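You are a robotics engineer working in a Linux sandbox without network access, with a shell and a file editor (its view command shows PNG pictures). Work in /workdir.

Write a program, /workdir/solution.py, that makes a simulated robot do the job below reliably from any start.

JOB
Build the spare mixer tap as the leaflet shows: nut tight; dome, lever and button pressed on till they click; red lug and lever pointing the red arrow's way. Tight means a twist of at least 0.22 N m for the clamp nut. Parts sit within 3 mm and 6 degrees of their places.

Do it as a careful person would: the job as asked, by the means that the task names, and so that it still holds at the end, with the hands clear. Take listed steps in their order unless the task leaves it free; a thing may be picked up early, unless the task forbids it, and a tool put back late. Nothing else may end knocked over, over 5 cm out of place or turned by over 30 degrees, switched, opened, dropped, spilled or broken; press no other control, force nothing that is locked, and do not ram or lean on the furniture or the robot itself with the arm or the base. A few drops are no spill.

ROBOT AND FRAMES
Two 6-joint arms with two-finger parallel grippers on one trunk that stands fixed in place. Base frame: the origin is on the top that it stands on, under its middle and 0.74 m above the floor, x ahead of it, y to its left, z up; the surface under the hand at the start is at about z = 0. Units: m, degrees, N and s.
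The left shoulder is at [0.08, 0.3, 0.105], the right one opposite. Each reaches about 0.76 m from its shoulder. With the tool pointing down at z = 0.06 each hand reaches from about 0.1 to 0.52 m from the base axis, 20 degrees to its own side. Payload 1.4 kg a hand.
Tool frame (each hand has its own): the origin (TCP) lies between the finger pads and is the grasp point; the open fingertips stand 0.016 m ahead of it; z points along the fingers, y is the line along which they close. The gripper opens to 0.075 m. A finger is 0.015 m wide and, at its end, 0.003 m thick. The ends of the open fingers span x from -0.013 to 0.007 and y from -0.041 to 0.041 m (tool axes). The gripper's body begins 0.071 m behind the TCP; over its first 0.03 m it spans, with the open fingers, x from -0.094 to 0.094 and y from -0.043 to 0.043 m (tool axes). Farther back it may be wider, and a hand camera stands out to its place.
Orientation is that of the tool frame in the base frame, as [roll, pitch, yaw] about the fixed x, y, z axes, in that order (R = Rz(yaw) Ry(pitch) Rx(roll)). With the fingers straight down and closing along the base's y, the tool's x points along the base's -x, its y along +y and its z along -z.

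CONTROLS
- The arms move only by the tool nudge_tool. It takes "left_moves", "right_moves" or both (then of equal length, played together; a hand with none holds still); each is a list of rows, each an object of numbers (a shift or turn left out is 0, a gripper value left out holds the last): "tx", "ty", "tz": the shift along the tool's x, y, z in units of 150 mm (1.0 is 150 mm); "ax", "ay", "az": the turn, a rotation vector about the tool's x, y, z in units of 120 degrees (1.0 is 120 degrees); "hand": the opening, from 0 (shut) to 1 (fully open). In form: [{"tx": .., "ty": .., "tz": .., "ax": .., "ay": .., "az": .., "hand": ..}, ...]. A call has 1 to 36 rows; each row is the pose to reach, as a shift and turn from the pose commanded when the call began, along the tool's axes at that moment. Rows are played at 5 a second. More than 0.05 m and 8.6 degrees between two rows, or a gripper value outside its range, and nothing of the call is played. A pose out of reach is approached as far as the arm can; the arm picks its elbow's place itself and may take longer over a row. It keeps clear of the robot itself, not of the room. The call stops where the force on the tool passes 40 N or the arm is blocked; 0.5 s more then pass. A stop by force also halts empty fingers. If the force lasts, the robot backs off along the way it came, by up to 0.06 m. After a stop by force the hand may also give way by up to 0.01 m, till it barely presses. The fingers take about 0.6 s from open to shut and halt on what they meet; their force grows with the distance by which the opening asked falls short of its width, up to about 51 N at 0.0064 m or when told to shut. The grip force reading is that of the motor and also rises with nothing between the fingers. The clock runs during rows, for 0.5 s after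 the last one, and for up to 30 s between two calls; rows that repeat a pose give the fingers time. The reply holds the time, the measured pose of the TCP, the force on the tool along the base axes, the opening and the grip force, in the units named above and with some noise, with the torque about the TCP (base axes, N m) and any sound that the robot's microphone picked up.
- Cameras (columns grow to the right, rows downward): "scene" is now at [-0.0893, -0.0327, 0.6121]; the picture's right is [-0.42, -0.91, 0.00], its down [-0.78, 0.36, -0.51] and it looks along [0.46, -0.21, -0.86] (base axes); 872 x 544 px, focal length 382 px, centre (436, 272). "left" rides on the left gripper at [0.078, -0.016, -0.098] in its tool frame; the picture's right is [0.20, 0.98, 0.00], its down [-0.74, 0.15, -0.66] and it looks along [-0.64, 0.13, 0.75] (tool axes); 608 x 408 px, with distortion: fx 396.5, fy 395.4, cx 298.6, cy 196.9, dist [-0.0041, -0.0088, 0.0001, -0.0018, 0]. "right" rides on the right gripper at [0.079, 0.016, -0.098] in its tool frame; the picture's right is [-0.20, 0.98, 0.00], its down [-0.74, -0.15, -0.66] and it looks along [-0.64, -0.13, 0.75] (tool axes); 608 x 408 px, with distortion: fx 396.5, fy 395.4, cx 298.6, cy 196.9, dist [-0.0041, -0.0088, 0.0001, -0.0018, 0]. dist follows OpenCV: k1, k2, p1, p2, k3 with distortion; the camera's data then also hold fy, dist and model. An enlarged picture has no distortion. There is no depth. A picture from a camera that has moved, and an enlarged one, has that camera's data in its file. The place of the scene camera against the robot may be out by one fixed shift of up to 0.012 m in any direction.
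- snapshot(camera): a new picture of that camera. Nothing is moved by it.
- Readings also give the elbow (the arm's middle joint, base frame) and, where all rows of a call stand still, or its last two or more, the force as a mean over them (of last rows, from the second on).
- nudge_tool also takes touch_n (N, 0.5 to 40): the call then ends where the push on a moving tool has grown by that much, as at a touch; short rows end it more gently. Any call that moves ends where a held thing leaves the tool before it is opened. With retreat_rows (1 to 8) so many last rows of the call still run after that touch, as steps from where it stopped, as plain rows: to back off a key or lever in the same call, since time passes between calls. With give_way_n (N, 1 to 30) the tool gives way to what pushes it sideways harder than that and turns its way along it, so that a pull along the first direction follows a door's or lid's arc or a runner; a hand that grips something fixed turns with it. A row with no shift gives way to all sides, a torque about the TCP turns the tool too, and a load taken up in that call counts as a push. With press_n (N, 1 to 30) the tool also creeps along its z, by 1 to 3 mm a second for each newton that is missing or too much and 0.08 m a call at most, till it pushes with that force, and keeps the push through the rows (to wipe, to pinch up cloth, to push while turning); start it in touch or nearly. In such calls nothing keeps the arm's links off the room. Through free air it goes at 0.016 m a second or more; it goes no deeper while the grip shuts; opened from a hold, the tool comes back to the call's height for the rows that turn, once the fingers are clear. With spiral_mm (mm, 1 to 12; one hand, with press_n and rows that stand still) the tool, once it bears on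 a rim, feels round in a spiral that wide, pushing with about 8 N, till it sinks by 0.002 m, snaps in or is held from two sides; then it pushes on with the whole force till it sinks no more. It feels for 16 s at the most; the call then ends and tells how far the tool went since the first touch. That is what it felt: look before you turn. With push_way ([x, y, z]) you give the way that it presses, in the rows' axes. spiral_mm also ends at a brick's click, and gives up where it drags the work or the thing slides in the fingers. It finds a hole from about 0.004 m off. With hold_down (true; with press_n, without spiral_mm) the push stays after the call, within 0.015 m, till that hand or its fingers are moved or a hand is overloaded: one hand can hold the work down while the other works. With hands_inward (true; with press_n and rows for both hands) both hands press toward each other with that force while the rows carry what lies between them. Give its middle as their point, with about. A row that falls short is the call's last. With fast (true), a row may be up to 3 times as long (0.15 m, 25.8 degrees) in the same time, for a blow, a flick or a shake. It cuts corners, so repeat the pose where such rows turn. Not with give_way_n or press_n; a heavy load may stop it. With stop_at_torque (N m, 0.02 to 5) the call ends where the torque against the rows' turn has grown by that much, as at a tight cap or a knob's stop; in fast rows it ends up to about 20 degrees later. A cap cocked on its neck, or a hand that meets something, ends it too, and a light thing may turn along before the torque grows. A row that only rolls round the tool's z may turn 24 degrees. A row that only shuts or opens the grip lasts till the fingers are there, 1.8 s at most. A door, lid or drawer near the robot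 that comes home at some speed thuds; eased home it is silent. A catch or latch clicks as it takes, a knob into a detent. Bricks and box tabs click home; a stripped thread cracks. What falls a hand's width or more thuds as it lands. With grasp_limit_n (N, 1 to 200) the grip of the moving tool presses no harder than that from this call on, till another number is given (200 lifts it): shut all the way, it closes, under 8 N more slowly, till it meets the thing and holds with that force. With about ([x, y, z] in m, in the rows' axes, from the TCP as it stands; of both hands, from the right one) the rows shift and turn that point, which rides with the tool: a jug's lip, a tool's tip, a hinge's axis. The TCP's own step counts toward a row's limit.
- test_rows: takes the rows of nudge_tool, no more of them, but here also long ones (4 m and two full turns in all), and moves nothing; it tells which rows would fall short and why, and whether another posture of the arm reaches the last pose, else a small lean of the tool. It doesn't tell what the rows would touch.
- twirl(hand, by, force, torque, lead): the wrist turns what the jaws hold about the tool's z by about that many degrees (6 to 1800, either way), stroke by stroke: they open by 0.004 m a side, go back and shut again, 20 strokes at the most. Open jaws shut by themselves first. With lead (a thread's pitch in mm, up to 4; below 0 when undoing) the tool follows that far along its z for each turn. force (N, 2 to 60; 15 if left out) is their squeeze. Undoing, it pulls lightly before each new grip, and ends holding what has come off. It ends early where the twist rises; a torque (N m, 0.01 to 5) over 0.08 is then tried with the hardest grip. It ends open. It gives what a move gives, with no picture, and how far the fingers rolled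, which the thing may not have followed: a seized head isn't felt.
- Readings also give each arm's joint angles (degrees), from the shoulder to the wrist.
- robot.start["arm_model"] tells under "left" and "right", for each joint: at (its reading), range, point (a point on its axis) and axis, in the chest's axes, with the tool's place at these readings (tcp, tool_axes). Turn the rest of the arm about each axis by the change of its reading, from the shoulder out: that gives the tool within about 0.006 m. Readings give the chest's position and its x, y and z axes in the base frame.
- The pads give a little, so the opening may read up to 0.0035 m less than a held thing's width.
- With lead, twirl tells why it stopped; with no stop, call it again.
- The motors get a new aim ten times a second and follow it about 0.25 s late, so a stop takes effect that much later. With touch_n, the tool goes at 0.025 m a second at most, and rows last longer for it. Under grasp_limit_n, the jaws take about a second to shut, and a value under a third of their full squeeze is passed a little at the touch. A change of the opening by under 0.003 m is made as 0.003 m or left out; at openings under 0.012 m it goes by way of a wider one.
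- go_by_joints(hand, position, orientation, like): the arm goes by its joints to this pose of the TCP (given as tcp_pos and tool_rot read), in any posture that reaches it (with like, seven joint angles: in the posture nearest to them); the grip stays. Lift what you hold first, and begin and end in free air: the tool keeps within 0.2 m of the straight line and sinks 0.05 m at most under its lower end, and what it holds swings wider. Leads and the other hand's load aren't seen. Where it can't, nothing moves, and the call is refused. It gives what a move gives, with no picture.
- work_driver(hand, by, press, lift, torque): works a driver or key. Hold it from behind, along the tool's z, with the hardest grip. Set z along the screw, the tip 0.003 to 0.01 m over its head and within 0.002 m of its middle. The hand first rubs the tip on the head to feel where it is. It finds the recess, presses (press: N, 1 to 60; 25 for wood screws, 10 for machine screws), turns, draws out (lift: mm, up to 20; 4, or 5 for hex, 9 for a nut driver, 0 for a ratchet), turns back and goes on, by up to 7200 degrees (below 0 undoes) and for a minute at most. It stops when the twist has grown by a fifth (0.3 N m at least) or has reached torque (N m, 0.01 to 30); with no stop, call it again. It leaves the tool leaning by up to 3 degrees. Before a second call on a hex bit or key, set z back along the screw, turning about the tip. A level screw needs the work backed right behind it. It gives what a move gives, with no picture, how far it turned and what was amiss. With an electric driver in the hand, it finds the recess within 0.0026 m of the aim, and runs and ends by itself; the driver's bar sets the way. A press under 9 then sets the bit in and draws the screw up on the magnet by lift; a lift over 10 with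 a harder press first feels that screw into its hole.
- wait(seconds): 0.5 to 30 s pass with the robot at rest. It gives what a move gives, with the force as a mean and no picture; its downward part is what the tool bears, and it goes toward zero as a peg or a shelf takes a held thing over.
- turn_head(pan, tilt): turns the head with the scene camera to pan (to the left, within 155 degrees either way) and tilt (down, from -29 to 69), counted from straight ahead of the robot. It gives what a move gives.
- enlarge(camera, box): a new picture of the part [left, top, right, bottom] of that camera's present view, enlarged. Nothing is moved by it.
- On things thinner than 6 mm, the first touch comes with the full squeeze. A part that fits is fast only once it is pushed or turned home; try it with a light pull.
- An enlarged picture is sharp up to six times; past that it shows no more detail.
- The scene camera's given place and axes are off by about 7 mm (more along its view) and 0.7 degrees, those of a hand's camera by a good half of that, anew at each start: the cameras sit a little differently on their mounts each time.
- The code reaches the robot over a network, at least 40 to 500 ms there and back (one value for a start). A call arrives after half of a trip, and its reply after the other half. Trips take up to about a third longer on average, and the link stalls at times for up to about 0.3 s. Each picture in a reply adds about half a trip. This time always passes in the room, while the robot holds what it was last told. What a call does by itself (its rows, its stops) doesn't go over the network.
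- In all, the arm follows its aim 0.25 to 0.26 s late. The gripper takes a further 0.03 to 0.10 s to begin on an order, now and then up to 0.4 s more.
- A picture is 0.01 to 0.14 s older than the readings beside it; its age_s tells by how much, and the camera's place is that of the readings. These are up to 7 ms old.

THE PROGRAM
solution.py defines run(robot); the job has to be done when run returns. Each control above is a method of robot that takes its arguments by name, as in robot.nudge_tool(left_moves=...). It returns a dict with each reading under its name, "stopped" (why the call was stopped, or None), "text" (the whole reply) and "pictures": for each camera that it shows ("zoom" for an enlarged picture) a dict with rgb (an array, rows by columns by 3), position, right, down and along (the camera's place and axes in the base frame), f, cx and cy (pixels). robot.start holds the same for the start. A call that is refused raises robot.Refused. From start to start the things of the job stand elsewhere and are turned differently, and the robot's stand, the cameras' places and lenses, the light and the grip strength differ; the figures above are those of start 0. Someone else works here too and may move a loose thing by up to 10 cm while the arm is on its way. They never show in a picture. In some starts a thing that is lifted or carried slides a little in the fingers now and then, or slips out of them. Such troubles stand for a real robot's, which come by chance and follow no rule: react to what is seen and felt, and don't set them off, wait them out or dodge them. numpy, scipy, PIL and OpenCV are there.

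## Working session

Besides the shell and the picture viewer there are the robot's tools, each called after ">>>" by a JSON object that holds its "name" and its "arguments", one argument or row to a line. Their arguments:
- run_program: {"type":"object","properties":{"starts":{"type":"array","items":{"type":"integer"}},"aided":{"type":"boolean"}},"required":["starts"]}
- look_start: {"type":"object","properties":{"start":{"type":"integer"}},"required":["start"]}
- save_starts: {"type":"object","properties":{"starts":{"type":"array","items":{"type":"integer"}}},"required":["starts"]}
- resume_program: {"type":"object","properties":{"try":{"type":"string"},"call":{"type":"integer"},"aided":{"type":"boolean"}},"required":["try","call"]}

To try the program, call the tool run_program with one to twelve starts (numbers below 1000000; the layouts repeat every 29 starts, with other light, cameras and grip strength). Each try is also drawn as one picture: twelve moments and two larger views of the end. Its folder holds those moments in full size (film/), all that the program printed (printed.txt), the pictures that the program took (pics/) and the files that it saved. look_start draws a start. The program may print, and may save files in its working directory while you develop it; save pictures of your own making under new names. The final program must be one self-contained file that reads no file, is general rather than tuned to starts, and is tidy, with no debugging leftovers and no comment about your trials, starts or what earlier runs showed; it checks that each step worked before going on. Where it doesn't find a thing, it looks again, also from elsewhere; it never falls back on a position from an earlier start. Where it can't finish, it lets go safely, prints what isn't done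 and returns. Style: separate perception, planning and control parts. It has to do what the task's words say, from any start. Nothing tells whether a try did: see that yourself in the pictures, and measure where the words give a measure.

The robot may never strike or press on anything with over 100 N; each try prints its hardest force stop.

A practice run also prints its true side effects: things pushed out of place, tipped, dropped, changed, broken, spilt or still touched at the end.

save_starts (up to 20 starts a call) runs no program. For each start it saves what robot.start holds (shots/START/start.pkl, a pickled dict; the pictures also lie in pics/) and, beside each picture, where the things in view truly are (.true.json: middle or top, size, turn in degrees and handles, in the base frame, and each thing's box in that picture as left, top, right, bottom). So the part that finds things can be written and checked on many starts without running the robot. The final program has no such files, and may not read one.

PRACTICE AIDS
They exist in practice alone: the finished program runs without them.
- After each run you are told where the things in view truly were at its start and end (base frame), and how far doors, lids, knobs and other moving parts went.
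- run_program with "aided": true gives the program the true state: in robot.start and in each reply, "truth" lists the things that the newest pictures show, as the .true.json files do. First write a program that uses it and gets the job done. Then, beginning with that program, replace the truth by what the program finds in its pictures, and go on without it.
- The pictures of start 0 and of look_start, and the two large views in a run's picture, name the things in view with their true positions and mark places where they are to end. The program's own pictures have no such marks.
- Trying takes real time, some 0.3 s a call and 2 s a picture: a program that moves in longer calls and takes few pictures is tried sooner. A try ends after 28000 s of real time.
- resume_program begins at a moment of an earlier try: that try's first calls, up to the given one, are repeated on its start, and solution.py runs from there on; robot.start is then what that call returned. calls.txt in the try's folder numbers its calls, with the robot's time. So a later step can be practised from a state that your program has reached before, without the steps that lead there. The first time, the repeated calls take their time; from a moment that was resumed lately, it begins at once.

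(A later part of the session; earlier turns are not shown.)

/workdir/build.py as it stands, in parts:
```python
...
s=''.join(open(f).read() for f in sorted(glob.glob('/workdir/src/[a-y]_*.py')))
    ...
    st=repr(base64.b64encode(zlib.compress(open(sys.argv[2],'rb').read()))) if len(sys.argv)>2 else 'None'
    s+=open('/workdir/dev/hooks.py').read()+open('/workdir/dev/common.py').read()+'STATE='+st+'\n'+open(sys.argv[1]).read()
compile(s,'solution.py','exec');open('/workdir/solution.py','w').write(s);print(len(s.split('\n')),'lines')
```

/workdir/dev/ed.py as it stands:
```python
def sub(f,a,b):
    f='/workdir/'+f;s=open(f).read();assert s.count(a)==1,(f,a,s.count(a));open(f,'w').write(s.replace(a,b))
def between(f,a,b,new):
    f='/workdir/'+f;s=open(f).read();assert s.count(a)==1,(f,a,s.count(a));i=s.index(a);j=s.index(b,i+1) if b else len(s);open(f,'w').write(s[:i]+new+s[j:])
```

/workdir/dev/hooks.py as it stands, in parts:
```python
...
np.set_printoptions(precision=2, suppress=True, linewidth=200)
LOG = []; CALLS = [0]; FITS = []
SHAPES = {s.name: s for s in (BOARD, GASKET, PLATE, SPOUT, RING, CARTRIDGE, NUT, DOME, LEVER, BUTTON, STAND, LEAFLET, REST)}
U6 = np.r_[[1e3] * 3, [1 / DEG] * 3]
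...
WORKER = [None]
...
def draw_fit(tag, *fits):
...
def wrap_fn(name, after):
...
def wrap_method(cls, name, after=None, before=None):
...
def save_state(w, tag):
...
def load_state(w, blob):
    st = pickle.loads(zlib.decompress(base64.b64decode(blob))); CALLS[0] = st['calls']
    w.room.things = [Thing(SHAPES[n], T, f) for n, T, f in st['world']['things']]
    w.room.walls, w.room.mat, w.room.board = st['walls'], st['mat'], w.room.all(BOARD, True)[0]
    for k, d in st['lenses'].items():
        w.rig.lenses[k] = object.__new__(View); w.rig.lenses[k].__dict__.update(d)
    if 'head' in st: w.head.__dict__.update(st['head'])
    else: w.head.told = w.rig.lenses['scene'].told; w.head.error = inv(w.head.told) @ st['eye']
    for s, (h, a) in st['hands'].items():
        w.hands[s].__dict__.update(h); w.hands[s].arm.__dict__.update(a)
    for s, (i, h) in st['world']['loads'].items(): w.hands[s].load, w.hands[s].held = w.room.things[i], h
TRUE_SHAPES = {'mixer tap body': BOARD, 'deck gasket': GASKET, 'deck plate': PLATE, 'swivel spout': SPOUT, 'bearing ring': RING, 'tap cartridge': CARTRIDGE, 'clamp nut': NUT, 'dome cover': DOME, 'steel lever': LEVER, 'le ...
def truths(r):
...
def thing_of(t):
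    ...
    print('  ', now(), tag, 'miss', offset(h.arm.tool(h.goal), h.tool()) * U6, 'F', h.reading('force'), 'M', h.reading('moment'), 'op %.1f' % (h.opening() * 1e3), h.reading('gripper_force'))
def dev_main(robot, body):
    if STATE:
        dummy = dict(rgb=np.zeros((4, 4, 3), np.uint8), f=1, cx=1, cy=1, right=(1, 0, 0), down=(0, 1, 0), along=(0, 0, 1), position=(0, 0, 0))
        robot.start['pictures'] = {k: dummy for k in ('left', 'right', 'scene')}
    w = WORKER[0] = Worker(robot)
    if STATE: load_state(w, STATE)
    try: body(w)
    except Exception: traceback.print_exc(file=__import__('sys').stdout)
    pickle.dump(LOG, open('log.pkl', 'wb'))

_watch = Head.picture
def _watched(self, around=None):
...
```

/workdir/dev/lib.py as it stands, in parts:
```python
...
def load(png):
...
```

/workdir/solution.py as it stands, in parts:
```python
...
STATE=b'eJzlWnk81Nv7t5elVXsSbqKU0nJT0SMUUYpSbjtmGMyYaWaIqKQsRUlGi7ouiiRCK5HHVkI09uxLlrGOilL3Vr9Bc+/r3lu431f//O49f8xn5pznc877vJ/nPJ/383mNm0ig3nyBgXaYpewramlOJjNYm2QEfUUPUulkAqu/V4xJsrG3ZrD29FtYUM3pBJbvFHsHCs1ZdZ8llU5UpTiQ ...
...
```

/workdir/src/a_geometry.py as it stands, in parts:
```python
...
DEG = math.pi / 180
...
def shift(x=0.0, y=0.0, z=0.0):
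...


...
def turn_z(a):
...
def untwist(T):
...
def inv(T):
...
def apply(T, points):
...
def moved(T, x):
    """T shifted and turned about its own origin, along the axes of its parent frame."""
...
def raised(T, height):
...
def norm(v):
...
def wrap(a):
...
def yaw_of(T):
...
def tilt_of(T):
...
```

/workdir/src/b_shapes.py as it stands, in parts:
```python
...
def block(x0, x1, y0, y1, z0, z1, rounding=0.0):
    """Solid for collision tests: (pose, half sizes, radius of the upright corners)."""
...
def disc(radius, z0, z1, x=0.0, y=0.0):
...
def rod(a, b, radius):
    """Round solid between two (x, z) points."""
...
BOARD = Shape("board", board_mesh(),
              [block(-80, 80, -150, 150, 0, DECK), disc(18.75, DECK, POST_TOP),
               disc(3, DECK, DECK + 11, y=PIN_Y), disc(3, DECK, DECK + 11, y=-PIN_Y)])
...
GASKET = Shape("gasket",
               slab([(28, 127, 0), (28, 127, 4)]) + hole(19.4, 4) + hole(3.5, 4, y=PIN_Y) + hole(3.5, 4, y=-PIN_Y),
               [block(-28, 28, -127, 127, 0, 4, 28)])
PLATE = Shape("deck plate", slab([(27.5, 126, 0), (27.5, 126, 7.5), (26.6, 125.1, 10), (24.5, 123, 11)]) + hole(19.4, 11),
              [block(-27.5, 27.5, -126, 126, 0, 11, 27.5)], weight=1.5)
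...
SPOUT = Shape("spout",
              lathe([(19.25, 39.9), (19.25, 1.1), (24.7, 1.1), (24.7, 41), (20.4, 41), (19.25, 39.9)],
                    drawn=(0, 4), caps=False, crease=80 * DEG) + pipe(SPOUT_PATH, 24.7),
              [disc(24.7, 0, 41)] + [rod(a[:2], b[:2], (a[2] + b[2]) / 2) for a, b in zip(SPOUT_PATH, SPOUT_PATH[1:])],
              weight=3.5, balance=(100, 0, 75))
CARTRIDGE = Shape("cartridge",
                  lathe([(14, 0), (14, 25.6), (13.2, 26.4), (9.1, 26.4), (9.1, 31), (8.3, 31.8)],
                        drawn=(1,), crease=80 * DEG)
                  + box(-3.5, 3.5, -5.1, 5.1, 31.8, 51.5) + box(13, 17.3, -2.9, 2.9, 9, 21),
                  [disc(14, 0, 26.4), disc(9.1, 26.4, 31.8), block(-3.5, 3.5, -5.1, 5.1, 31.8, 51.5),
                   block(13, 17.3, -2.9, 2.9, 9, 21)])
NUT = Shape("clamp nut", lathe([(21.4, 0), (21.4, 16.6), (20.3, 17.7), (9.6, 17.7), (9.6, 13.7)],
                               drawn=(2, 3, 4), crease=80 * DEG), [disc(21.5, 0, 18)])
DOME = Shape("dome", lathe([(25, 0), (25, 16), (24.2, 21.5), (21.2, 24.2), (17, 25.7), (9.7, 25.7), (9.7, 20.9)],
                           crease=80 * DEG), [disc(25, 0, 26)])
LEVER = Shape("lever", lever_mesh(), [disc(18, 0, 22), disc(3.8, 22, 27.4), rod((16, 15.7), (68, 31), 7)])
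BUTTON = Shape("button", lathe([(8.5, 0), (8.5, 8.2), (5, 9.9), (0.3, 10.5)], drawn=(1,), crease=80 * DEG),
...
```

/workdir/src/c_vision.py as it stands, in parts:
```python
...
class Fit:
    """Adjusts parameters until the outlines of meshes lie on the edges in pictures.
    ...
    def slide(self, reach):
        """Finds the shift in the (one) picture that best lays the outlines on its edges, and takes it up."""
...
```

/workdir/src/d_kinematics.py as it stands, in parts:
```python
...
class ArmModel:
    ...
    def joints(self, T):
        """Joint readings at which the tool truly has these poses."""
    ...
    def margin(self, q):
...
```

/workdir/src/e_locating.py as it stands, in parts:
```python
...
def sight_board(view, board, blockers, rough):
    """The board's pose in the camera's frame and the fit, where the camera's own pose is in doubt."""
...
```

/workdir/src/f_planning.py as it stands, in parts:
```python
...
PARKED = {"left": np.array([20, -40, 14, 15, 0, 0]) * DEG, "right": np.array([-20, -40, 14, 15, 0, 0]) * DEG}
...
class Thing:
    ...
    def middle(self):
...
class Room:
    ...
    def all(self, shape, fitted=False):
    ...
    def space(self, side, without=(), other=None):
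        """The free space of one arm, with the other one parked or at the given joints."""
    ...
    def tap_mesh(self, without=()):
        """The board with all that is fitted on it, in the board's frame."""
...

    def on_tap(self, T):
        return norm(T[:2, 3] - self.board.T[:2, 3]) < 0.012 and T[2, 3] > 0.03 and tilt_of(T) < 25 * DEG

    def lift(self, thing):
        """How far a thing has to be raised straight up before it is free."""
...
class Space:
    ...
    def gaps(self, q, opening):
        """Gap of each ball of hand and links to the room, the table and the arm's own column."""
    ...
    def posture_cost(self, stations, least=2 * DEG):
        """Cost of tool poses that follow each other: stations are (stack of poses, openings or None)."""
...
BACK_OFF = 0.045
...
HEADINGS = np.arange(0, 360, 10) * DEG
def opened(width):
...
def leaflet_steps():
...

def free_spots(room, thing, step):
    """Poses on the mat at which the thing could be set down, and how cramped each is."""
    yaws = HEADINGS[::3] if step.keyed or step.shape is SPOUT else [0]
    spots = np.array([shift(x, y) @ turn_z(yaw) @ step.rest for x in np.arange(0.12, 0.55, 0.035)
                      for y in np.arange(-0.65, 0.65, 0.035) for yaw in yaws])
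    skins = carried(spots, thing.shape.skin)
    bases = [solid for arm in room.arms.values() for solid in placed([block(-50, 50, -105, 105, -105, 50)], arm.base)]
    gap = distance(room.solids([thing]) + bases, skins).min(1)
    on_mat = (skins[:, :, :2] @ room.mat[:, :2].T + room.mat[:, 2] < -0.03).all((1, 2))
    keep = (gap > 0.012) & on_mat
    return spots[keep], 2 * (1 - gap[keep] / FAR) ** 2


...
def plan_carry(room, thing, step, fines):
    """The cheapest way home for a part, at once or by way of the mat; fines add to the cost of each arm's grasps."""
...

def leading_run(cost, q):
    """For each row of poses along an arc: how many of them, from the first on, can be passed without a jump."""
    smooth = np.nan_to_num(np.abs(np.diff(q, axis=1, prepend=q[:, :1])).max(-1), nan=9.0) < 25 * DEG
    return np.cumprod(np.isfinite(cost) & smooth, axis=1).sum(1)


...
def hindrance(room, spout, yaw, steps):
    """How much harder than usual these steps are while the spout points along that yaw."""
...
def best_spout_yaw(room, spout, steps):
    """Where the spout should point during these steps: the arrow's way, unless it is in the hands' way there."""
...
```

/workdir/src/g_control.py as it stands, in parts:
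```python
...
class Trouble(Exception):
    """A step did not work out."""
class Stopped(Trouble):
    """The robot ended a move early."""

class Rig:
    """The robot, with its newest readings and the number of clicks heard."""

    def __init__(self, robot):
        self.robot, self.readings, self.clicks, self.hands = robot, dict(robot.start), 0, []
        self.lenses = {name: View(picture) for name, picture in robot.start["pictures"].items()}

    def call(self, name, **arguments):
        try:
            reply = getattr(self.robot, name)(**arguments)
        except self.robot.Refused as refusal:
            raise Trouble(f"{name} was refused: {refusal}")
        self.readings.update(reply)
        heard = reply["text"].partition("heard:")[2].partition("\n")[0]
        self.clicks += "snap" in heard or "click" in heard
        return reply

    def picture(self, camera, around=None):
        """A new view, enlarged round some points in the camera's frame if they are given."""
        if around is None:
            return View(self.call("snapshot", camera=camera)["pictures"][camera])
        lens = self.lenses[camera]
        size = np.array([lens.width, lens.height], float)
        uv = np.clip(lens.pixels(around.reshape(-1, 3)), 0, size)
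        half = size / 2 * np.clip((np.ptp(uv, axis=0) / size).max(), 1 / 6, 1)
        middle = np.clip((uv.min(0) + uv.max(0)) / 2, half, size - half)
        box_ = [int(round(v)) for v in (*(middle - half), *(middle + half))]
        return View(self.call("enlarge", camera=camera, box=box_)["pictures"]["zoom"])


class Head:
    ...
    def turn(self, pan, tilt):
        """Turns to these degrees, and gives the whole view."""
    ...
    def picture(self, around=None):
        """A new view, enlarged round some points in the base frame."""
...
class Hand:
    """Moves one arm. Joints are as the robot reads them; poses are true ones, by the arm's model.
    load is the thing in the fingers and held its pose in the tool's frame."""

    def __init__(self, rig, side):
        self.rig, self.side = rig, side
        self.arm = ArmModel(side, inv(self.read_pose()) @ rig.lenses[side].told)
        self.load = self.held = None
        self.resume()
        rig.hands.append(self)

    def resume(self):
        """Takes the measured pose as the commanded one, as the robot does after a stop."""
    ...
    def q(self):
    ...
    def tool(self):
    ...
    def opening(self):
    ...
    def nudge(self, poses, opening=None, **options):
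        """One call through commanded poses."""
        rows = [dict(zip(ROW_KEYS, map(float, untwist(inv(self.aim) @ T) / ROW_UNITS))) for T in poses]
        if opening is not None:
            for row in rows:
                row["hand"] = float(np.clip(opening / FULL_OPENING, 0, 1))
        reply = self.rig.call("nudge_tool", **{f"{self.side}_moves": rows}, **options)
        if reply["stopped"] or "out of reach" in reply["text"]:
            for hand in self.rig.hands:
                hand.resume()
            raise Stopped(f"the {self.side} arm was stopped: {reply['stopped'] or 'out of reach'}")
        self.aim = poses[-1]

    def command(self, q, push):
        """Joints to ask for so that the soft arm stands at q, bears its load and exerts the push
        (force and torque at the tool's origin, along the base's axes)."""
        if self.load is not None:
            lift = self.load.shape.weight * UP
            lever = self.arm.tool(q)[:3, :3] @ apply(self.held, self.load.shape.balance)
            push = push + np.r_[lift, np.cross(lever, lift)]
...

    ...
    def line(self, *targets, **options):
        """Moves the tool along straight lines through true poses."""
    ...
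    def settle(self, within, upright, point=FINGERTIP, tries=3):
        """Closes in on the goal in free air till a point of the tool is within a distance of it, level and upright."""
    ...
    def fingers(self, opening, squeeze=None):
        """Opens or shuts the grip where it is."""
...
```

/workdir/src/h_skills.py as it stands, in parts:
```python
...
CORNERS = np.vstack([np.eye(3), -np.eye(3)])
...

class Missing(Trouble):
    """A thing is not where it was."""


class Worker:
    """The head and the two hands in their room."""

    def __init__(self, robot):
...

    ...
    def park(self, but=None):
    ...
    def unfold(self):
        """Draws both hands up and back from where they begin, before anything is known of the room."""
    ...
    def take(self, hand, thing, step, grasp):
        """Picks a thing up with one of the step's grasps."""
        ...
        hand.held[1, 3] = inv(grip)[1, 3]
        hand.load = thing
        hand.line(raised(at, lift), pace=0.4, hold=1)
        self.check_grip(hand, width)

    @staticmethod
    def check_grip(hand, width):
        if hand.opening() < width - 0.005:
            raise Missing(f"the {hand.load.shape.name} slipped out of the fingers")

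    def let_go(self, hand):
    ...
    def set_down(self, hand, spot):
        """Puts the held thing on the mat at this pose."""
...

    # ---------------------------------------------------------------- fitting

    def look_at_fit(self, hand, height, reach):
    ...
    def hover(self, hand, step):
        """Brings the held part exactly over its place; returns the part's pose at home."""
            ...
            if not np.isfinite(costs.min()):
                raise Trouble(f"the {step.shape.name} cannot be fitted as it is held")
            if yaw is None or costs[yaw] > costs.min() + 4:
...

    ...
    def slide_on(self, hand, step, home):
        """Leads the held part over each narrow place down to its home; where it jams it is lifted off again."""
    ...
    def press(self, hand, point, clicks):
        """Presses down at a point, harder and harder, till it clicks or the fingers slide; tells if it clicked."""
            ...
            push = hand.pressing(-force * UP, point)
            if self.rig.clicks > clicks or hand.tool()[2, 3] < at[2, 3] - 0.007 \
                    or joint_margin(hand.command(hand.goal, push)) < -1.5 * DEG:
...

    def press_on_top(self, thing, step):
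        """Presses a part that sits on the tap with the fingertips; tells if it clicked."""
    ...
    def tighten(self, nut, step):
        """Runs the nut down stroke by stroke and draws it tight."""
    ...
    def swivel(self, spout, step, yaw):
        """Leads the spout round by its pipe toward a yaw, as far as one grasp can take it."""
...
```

```bash
cd /workdir/dev; python - <<'EOF'
from ed import *
f='src/b_shapes.py'
sub(f,'[block(-28, 28, -127, 127, 0, 4, 28)])','[block(-28, 28, -127, 127, 0, 4, 28)], weight=0.4)')
sub(f,'block(13, 17.3, -2.9, 2.9, 9, 21)])','block(13, 17.3, -2.9, 2.9, 9, 21)], weight=0.3)')
sub(f,'[disc(21.5, 0, 18)])','[disc(21.5, 0, 18)], weight=0.4)')
sub(f,'[disc(25, 0, 26)])','[disc(25, 0, 26)], weight=0.6)')
sub(f,'rod((16, 15.7), (68, 31), 7)])','rod((16, 15.7), (68, 31), 7)],\n              weight=0.6)')
f='src/f_planning.py'
between(f,'def free_spots','    skins =','''def free_spots(room, thing, rest, yaws):
    """Poses on the mat at which the thing could be set down, and how cramped each is."""
    spots = np.array([shift(x, y) @ turn_z(yaw) @ rest for x in np.arange(0.12, 0.55, 0.035)
                      for y in np.arange(-0.65, 0.65, 0.035) for yaw in yaws])
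''')
sub(f,'free_spots(room, thing, step)\n','free_spots(room, thing, step.rest, HEADINGS[::3] if step.keyed or step.shape is SPOUT else [0])\n')
sub(f,'def leading_run','''def plan_put_down(room, space, thing, step, grip, width):
    """A pose on the mat at which the thing can be set down as it is held."""
    spots, cost = free_spots(room, thing, step.rest, HEADINGS[::3])
    cost += 8 * np.abs(np.linalg.norm(spots[:, :2, 3] - space.arm.base[:2, 3], axis=1) - 0.3) \\
        + 3 * np.abs(spots[:, 1, 3]) + space.posture_cost([(spots @ grip, None)])
    best = np.argsort(cost)[:400]
    at = spots[best] @ grip
    cost = cost[best] + space.posture_cost([(raised(at, 0.003), opened(width)), (raised(at, 0.025), width),
                                            (at @ shift(z=-BACK_OFF), opened(width))])
    if not np.isfinite(cost).any():
        raise Trouble(f"there is no place for the {thing.shape.name}")
    return spots[best[cost.argmin()]]


def leading_run''')
sub(f,'''    def on_tap(self, T):''','''    def move_board(self, T):
        change = T @ inv(self.board.T)
        for thing in self.things:
            if thing.fitted:
                thing.T = change @ thing.T

    def on_tap(self, T):''')
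f='src/h_skills.py'
sub(f,'at[2, 3] - 0.007','at[2, 3] - 0.011')
sub(f,'''        hand.load = thing
        hand.line(raised(at, lift), pace=0.4, hold=1)
        self.check_grip(hand, width)

    @staticmethod
    def check_grip(hand, width):
        if hand.opening() < width - 0.005:
            raise Missing(f"the {hand.load.shape.name} slipped out of the fingers")
''','''        hand.load, hand.width = thing, hand.opening()
        hand.line(raised(at, lift), pace=0.4, hold=1)
''')
sub(f,'''    # ---------------------------------------------------------------- fitting
''','''    def withdraw(self, hand):
        """Gets a hand out of close quarters after a mishap, with what it still holds."""
        hand.line(hand.tool(), pace=0.5)
        if hand.load is not None:
            hand.load.T = hand.tool() @ hand.held
            rise = self.room.lift(hand.load) if self.room.on_tap(hand.load.T) else 0.05 - hand.load.T[2, 3]
            goals = [raised(hand.tool(), rise * share) for share in (1, 0.7, 0.4) if rise > 0]
        elif self.space(hand).gaps(hand.q(), opened(hand.opening())).min() < 0.012:
            hand.fingers(opened(hand.opening()))
            goals = [hand.tool() @ shift(z=-BACK_OFF * share) for share in (1, 0.7, 0.4)]
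        else:
            goals = []
        for goal in goals:
            if hand.arm.margin(hand.arm.joints(goal)) > -1 * DEG:
                return hand.line(goal, pace=0.3)

    # ---------------------------------------------------------------- fitting
''')
f='src/g_control.py'
sub(f,'self.load = self.held = None','self.load = self.held = self.width = None')
sub(f,'load is the thing in the fingers and held its pose in the tool\'s frame."""','load is the thing in the fingers, held its pose in the tool\'s frame and width the opening when it was taken."""')
between(f,'''        if reply["stopped"] or "out of reach"''','    def command','''        self.aim, why = poses[-1], reply["stopped"] or ("out of reach" in reply["text"] and "out of reach")
        if why:
            for hand in self.rig.hands:
                hand.resume()
        if self.load is not None and self.opening() < self.width - min(0.004, self.width / 2):
            thing, self.load = self.load, None
            raise Missing(f"the {thing.shape.name} slipped out of the fingers")
        if why:
            raise Stopped(f"the {self.side} arm was stopped: {why}")

''')
sub(f,'class Rig:','''class Missing(Trouble):
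    """A thing is not where it was."""


class Rig:''')
between('src/h_skills.py','class Missing','class Worker','')
open('/workdir/src/e_locating.py','a').write('''

def locate_on_tap(view, board, tap, shape, homes, swing, blockers):
    """A part's pose in the board's frame, starting from each of several, and the share of its outline found."""
    back = inv(view.T)
    body = Fit(lambda x: [(view, tap, back @ shift(*x) @ board)], [0.0015] * 3,
               blockers + [(shape.mesh, back @ board @ homes[0])]).slide(14).settle(6)
    where, found = back @ shift(*body.x) @ board, []
    for T in homes:
        fit = Fit(lambda x: [(view, shape.mesh, where @ moved(T, x))], [0.0004, 0.0004, 0.002, 0.015, 0.015, swing],
                  blockers + [(tap, where)]).settle(7)
        found.append((moved(T, fit.x), fit))
    return max(found, key=lambda pair: pair[1].count * pair[1].support)
''')
EOF
cat > /workdir/src/i_survey.py <<'EOF'


# ======================================================================================
# PERCEPTION: keeping the room up to date with the scene camera
# ======================================================================================

AHEAD = (-10, 57)


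class Surveyor:
    """Finds the things on the mat and measures those on the tap, while the arms are parked."""

    def __init__(self, worker):
        self.worker, self.room, self.head = worker, worker.room, worker.head

    def face_board(self):
        if self.head.angles != AHEAD:
            self.head.turn(*AHEAD)

    def blockers(self, view, without=()):
        back = inv(view.T)
        return [(thing.shape.mesh, back @ thing.T) for thing in self.room.things if thing not in without]

    def inspect(self, thing, step):
        """Measures a part on the tap and puts its pose right; tells whether it is there at all."""
        board, shape = self.room.board.T, step.shape
        self.face_board()
        yaw = yaw_of(inv(board) @ thing.T)
        yaw = step.yaws[np.abs(wrap(step.yaws - yaw)).argmin()] if step.keyed else yaw
        rises = np.arange(-0.004 * (shape is NUT), min(step.entry - step.home, 0.03) + 0.002, 0.004)
        homes = [shift(z=step.home + rise) @ turn_z(yaw) for rise in rises]
        view = self.head.picture(np.vstack([apply(board @ T, shape.skin) + 0.012 * way
                                            for T in (homes[0], homes[-1]) for way in CORNERS]))
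        swing = {SPOUT: 0.15, CARTRIDGE: 0.06, LEVER: 0.06, GASKET: 0.02, PLATE: 0.02}.get(shape, 1e-4)
        T, fit = locate_on_tap(view, board, self.room.tap_mesh([thing]), shape, homes, swing, [])
        if fit.support > 0.4:
            thing.T = board @ T
        return fit.support > 0.4
EOF
cat > /workdir/src/j_job.py <<'EOF'


# ======================================================================================
# THE JOB: the leaflet's steps in their order, each checked and tried again where it failed
# ======================================================================================

ATTEMPTS = 8


class Job:
    def __init__(self, robot):
        self.worker = Worker(robot)
        self.room, self.hands, self.surveyor = self.worker.room, self.worker.hands, Surveyor(self.worker)
        self.steps, self.done = leaflet_steps(), 0
        self.spout_step = next(step for step in self.steps if step.shape is SPOUT)

    def persist(self, action, *arguments):
        """Tries an action till it works, clearing up after each mishap."""
        for _ in range(ATTEMPTS // 2 - 1):
            try:
                return action(*arguments)
            except Trouble as trouble:
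                self.clear_up(trouble)
        return action(*arguments)

    def holder(self):
        return next((hand for hand in self.hands.values() if hand.load is not None), None)

    def clear_up(self, trouble, keep=False):
        """Frees the hands, sets down what they hold unless it is to be kept, and looks round again."""
        print(f"{trouble}; trying again")
        for _ in range(3):
            try:
                for hand in self.hands.values():
                    if np.abs(hand.goal - PARKED[hand.side]).max() > 3 * DEG:
                        self.worker.withdraw(hand)
                if self.holder() and not keep:
                    self.put_down(self.holder())
                self.worker.park()
                return self.surveyor.survey(self.steps[self.done:])
            except Trouble as more:
                print(f"{more} while clearing up")

    def put_down(self, hand):
        step = next(step for step in self.steps if step.shape is hand.load.shape)
        self.worker.set_down(hand, plan_put_down(self.room, self.worker.space(hand), hand.load, step,
                                                 inv(hand.held), hand.opening()))

    def prepare(self):
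        self.worker.unfold()
        self.persist(self.surveyor.survey, self.steps)
        for hand in self.hands.values():
            self.persist(self.worker.calibrate, hand)
            self.persist(self.worker.park)

    def fetch(self, step, fines):
        """Gets a part of this step into a hand, and by way of the mat if need be, so that it can go home."""
        for _ in range(4):
            under_spout = apply(self.room.board.T, (0.13, 0, 0))
            plans = [(plan_carry(self.room, thing, step, fines), thing) for thing in self.room.all(step.shape)]
            if not plans:
                raise Missing(f"the {step.shape.name} was not found")
            carry, thing = min(plans, key=lambda plan: plan[0].cost - 99 * self.room.on_tap(plan[1].T)
                               - 5 * (norm(plan[1].T[:3, 3] - under_spout) < 0.13))
            if not np.isfinite(carry.cost):
                raise Trouble(f"the {step.shape.name} cannot be taken where it lies")
            hand, grips = self.hands[carry.side], step.grasps.T
            alike = np.einsum("nij,ij->n", grips[:, :3, :3], grips[carry.grasp, :3, :3]) > 2.85
            self.worker.park(but=hand)
            try:
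                self.worker.take(hand, thing, step, carry.grasp)
            except Trouble as trouble:
                fines[carry.side] += alike * (1.0 if isinstance(trouble, Missing) else 4.0)
                raise
            if carry.spot is None:
                return hand
            self.worker.set_down(hand, carry.spot)
            self.worker.park()
            self.surveyor.survey(self.steps[self.done:])
        raise Trouble(f"no grasp brings the {step.shape.name} home")

    def seated(self, thing, step):
        """Whether the part shows on the tap at its height, level and turned the right way."""
        self.worker.park()
        if not self.surveyor.inspect(thing, step):
            return False
        T = inv(self.room.board.T) @ thing.T
        turned = np.abs(wrap(step.yaws - yaw_of(T))).min() if step.keyed else 0.0
        return T[2, 3] < step.home + (0.0045 if step.crown else 0.0025) and tilt_of(T) < 5 * DEG and turned < 5 * DEG

    def mount(self, step):
        """Brings one part home on the tap; returns it."""
        fines, misses = {side: np.zeros(len(step.grasps.T)) for side in self.hands}, 0
        for _ in range(ATTEMPTS):
            thing = None
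            try:
                if not self.holder():
                    self.make_way()
                hand = self.holder() or self.fetch(step, fines)
                thing, clicks = hand.load, self.worker.rig.clicks
                home = self.worker.hover(hand, step)
                thing.T = home
                self.worker.slide_on(hand, step, home)
                if step.crown:
                    self.worker.press(hand, home[:3, 3], clicks)
                self.worker.let_go(hand)
                if self.seated(thing, step):
                    return thing
                raise Trouble(f"the {step.shape.name} does not sit right")
            except Trouble as trouble:
                misses += 1
                self.clear_up(trouble, keep=misses % 2 == 1 and not isinstance(trouble, Awkward))
                if thing and not self.holder() and self.room.on_tap(thing.T) and self.seated(thing, step):
                    return thing
        raise Trouble(f"the {step.shape.name} could not be fitted")

    def make_way(self):
        """Swivels the spout aside where it hinders the next step."""
        later = self.steps[self.done:]
        for spout in self.room.all(SPOUT, fitted=True):
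            now = yaw_of(inv(self.room.board.T) @ spout.T)
            if later[0] is self.steps[self.steps.index(self.spout_step) + 1] or hindrance(self.room, spout, now, later[:1]) > 5:
                self.point_spout(best_spout_yaw(self.room, spout, later))

    def point_spout(self, yaw):
        """Swivels the spout till it shows pointing along that yaw from the arrow."""
        spout = self.room.all(SPOUT, fitted=True)[0]
        for _ in range(6):
            self.worker.park()
            if not self.surveyor.inspect(spout, self.spout_step):
                raise Missing("the spout does not show on the tap")
            if abs(wrap(yaw_of(inv(self.room.board.T) @ spout.T) - yaw)) < (12 if yaw else 3) * DEG:
                return
            self.worker.swivel(spout, self.spout_step, yaw)
        raise Trouble("the spout does not point the right way")

    def screw_down(self, nut, step):
        self.worker.tighten(nut, step)
        self.worker.park()
        if self.surveyor.inspect(nut, step) and nut.T[2, 3] > step.home - 0.002:
            raise Trouble("the nut has not gone down")

    def click_home(self, thing, step):
        if not self.worker.press_on_top(thing, step):
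            raise Trouble(f"the {step.shape.name} did not click")

    def build(self):
        for step in self.steps[self.done:]:
            clicks = self.worker.rig.clicks
            thing = self.mount(step)
            thing.fitted = True
            if step.shape is NUT:
                self.persist(self.screw_down, thing, step)
            if step.crown and self.worker.rig.clicks == clicks:
                self.persist(self.click_home, thing, step)
            self.done += 1
        self.persist(self.point_spout, 0.0)

    def give_up(self, trouble):
        """Lets go safely and tells what is left to do."""
        self.clear_up(trouble)
        left = [step.shape.name for step in self.steps[self.done:]] or ["the spout's direction"]
        print(f"Not done: {', '.join(left)}.")


def run(robot):
    job = Job(robot)
    try:
        job.prepare()
        job.build()
        print("The tap is built.")
    except Trouble as trouble:
        job.give_up(trouble)
EOF
python - <<'EOF'
from ed import *
sub('src/g_control.py','class Rig:','''class Awkward(Trouble):
    """A part lies badly in the fingers."""


class Rig:''')
sub('src/h_skills.py','raise Trouble(f"the {step.shape.name} cannot be fitted as','raise Awkward(f"the {step.shape.name} cannot be fitted as')
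f='dev/hooks.py'
between(f,'def dev_main','_watch = Head','''JOB=[None]
def dev_main(robot, body):
    if STATE:
        dummy = dict(rgb=np.zeros((4, 4, 3), np.uint8), f=1, cx=1, cy=1, right=(1, 0, 0), down=(0, 1, 0), along=(0, 0, 1), position=(0, 0, 0))
        robot.start['pictures'] = {k: dummy for k in ('left', 'right', 'scene')}
    job = JOB[0] = Job(robot); w = WORKER[0] = job.worker
    if STATE:
        load_state(w, STATE); job.done = sum(t.fitted for t in w.room.things) - 1
    try: body(job)
    except Exception: traceback.print_exc(file=__import__('sys').stdout); NOTES.append('EXC ' + traceback.format_exc()[-300:])
    pickle.dump(LOG, open('log.pkl', 'wb'))
    OUT.close()
    _print('done', job.done, ' | '.join(NOTES)[-900:])

''')
sub(f,"LOG = []; CALLS = [0]; FITS = []","""LOG = []; CALLS = [0]; NOTES = []
OUT = open('out.txt', 'w'); _print = print
def print(*a, **k):
    _print(*a, file=OUT); OUT.flush()
    t = ' '.join(map(str, a))
    if 'trying again' in t or 'clearing up' in t or 'Not done' in t or 'is built' in t: NOTES.append('%d %s' % (CALLS[0], t.replace('; trying again', '')))""")
sub(f,"traceback.print_exc(file=__import__('sys').stdout)","traceback.print_exc(file=OUT)")
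open('/workdir/dev/hooks.py','a').write('''
wrap_fn('locate_on_tap',lambda r,v,b,tap,sh,*a:(print(now(),'ontap',sh.name,'%.2f'%r[1].support,r[1].count,untwist(r[0])*U6),draw_fit('ontap',r[1])))
wrap_fn('plan_carry',lambda r,room,th,*a:print('==',now(),th.shape.name,th.T[:3,3]*1e3,r.side,'%.1f'%r.cost,r.grasp,None if r.spot is None else r.spot[:3,3]*1e3))
wrap_fn('best_spout_yaw',lambda r,*a:print('== spout yaw',r/DEG))
def _tr(w,name):
    if 'truth' in w.rig.readings:
        for t in truths(w.rig.readings):
            if t['name'] in TRUE_SHAPES and TRUE_SHAPES[t['name']].name==name: print('   truth', t['name'], t['centre'], t['yaw'], t['tilt'], t['foot_top_z'])
wrap_method(Surveyor,'inspect',lambda r,s,th,step:_tr(s.worker,th.shape.name))
wrap_method(Job,'mount',before=lambda j,step:save_state(j.worker,step.shape.name))
wrap_method(Worker,'tighten',before=lambda w,*a:save_state(w,'tighten'))
wrap_method(Worker,'swivel',before=lambda w,sp,st,yaw:print('== swivel',now(),yaw_of(inv(w.room.board.T)@sp.T)/DEG,'to',yaw/DEG))
wrap_method(Worker,'press_on_top',before=lambda w,*a:print('== press on top',now()))
def whole(job):
    try:
        if not STATE: job.prepare()
        job.build(); print('The tap is built.')
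    except Trouble as trouble: job.give_up(trouble)
''')
open('/workdir/dev/exp7.py','w').write('''
def mosaic(head,n):
    W,H=872,544
    for j in range(n):
        for i in range(n):
            head.rig.robot.enlarge(camera='scene',box=[round(i*W/n),round(j*H/n),round((i+1)*W/n),round((j+1)*H/n)]);CALLS[0]+=1
def stub_survey(self,steps):
    w,room=self.worker,self.room;found=[];first=room.board is None
    for angles,n in (((-60,55),3),((50,55),3),(AHEAD,5)):
        self.head.turn(*angles)
        for t in truths(w.rig.readings):
            if t['name'] in TRUE_SHAPES and abs(t['centre'][1])<.8 and not any(o['centre']==t['centre'] for o in found):found.append(t)
        if first and COLLECT: mosaic(self.head,n)
    new=[thing_of(t) for t in found]
    if first:
        room.things=new;room.board=room.all(BOARD)[0];room.board.fitted=True
        room.mat=np.array([(1,0,-.68),(0,1,-.65),(0,-1,-.7),(-1,0,-.1)])
        for rough in (True,False):
            v=self.head.picture(apply(room.board.T,BOARD.skin));seen,fit=sight_board(v,room.board,[],rough)
            self.head.error=inv(v.told)@room.board.T@inv(seen)
        return
    b=[t for t in new if t.shape is BOARD][0]
    if norm(b.T[:3,3]-room.board.T[:3,3])>.003:print('BOARD MOVED; trying again',b.T[:3,3]);room.move_board(b.T)
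    loose=[t for t in room.things if not t.fitted and all(t is not h.load for h in w.hands.values())]
    for t in new:
        if t.shape is BOARD or norm(t.middle()[:2]-room.board.T[:2,3])<.012 or t.T[2,3]>.05:continue
        c=[o for o in loose if o.shape is t.shape]
        if c:
            o=min(c,key=lambda o:norm(o.T[:3,3]-t.T[:3,3]));loose.remove(o)
            if norm(o.T[:3,3]-t.T[:3,3])>.008:print('   moved',o.shape.name,o.T[:3,3]*1e3,t.T[:3,3]*1e3,[(x['tilt'],x['foot_top_z']) for x in found if TRUE_SHAPES[x['name']] is t.shape])
            o.T=t.T
Surveyor.survey=stub_survey
COLLECT=True
def run(robot): dev_main(robot,whole)
''')
EOF
cd ..; python - <<'EOF'
import pickle,glob
print(glob.glob('runs/013_start28/state_386*'))
EOF
sed -i "s/w.hands\[s\].__dict__.update(h);/w.hands[s].__dict__.update(h); w.hands[s].__dict__.setdefault('doubt', 0);/" dev/hooks.py; python build.py dev/exp7.py runs/015_start28/state_361_lever.pkl 2>&1 || ls runs/015_start28/*.pkl
```

```text
['runs/013_start28/state_386_lever.pkl']
Traceback (most recent call last):
  File "/workdir/build.py", line 6, in <module>
    st=repr(base64.b64encode(zlib.compress(open(sys.argv[2],'rb').read()))) if len(sys.argv)>2 else 'None'
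                                           ~~~~^^^^^^^^^^^^^^^^^^
FileNotFoundError: [Errno 2] No such file or directory: 'runs/015_start28/state_361_lever.pkl'
runs/015_start28/log.pkl
runs/015_start28/state_334_dome.pkl
runs/015_start28/state_346_hover.pkl
runs/015_start28/state_362_lever.pkl
```

```bash
cd /workdir; ls; ls src dev runs; wc -l src/*.py; sed -n 355,370p runs/015_start28/calls.txt
```

```text
build.py
dev
pics
runs
shots
solution.py
src
start0
dev:
board1.py
board2.py
brdz.py
brdz2.py
brdz3.py
cal.txt
cal2.pkl
common.py
ctl0.py
ed.py
errm.py
exp1.py
exp2.py
exp3.py
exp4.py
exp5.py
exp6.py
exp7.py
fing.py
fing2.py
fing3.py
hooks.py
k0.py
kin.py
lib.py
mkcal.py
mont.py
plan1.py
pre.py
q.py
shp1.py
shp2.py
shp3.py
v.py

runs:
003_start8
004_start8
005_start11
005_start19
005_start8
006_start8
007_start8
008_start24
008_start27
009_start24
010_start15
010_start24
010_start28
010_start3
011_start24
011_start27
011_start28
012_start28
013_start28
014_start28
015_start28

src:
a_geometry.py
b_shapes.py
c_vision.py
d_kinematics.py
e_locating.py
f_planning.py
g_control.py
h_skills.py
i_survey.py
j_job.py
   196 src/a_geometry.py
   169 src/b_shapes.py
   185 src/c_vision.py
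   171 src/d_kinematics.py
   113 src/e_locating.py
   539 src/f_planning.py
   220 src/g_control.py
   318 src/h_skills.py
    38 src/i_survey.py
   173 src/j_job.py
  2122 total
355 549.5 s nudge_tool
356 551.8 s nudge_tool
357 552.7 s nudge_tool
358 553.8 s nudge_tool
359 555.2 s nudge_tool
360 555.4 s snapshot
361 560.3 s nudge_tool
362 560.5 s enlarge
363 565.2 s nudge_tool
364 565.4 s enlarge
365 567.3 s nudge_tool
366 568.3 s nudge_tool
367 569.4 s nudge_tool
368 571.0 s nudge_tool
369 572.7 s nudge_tool
```

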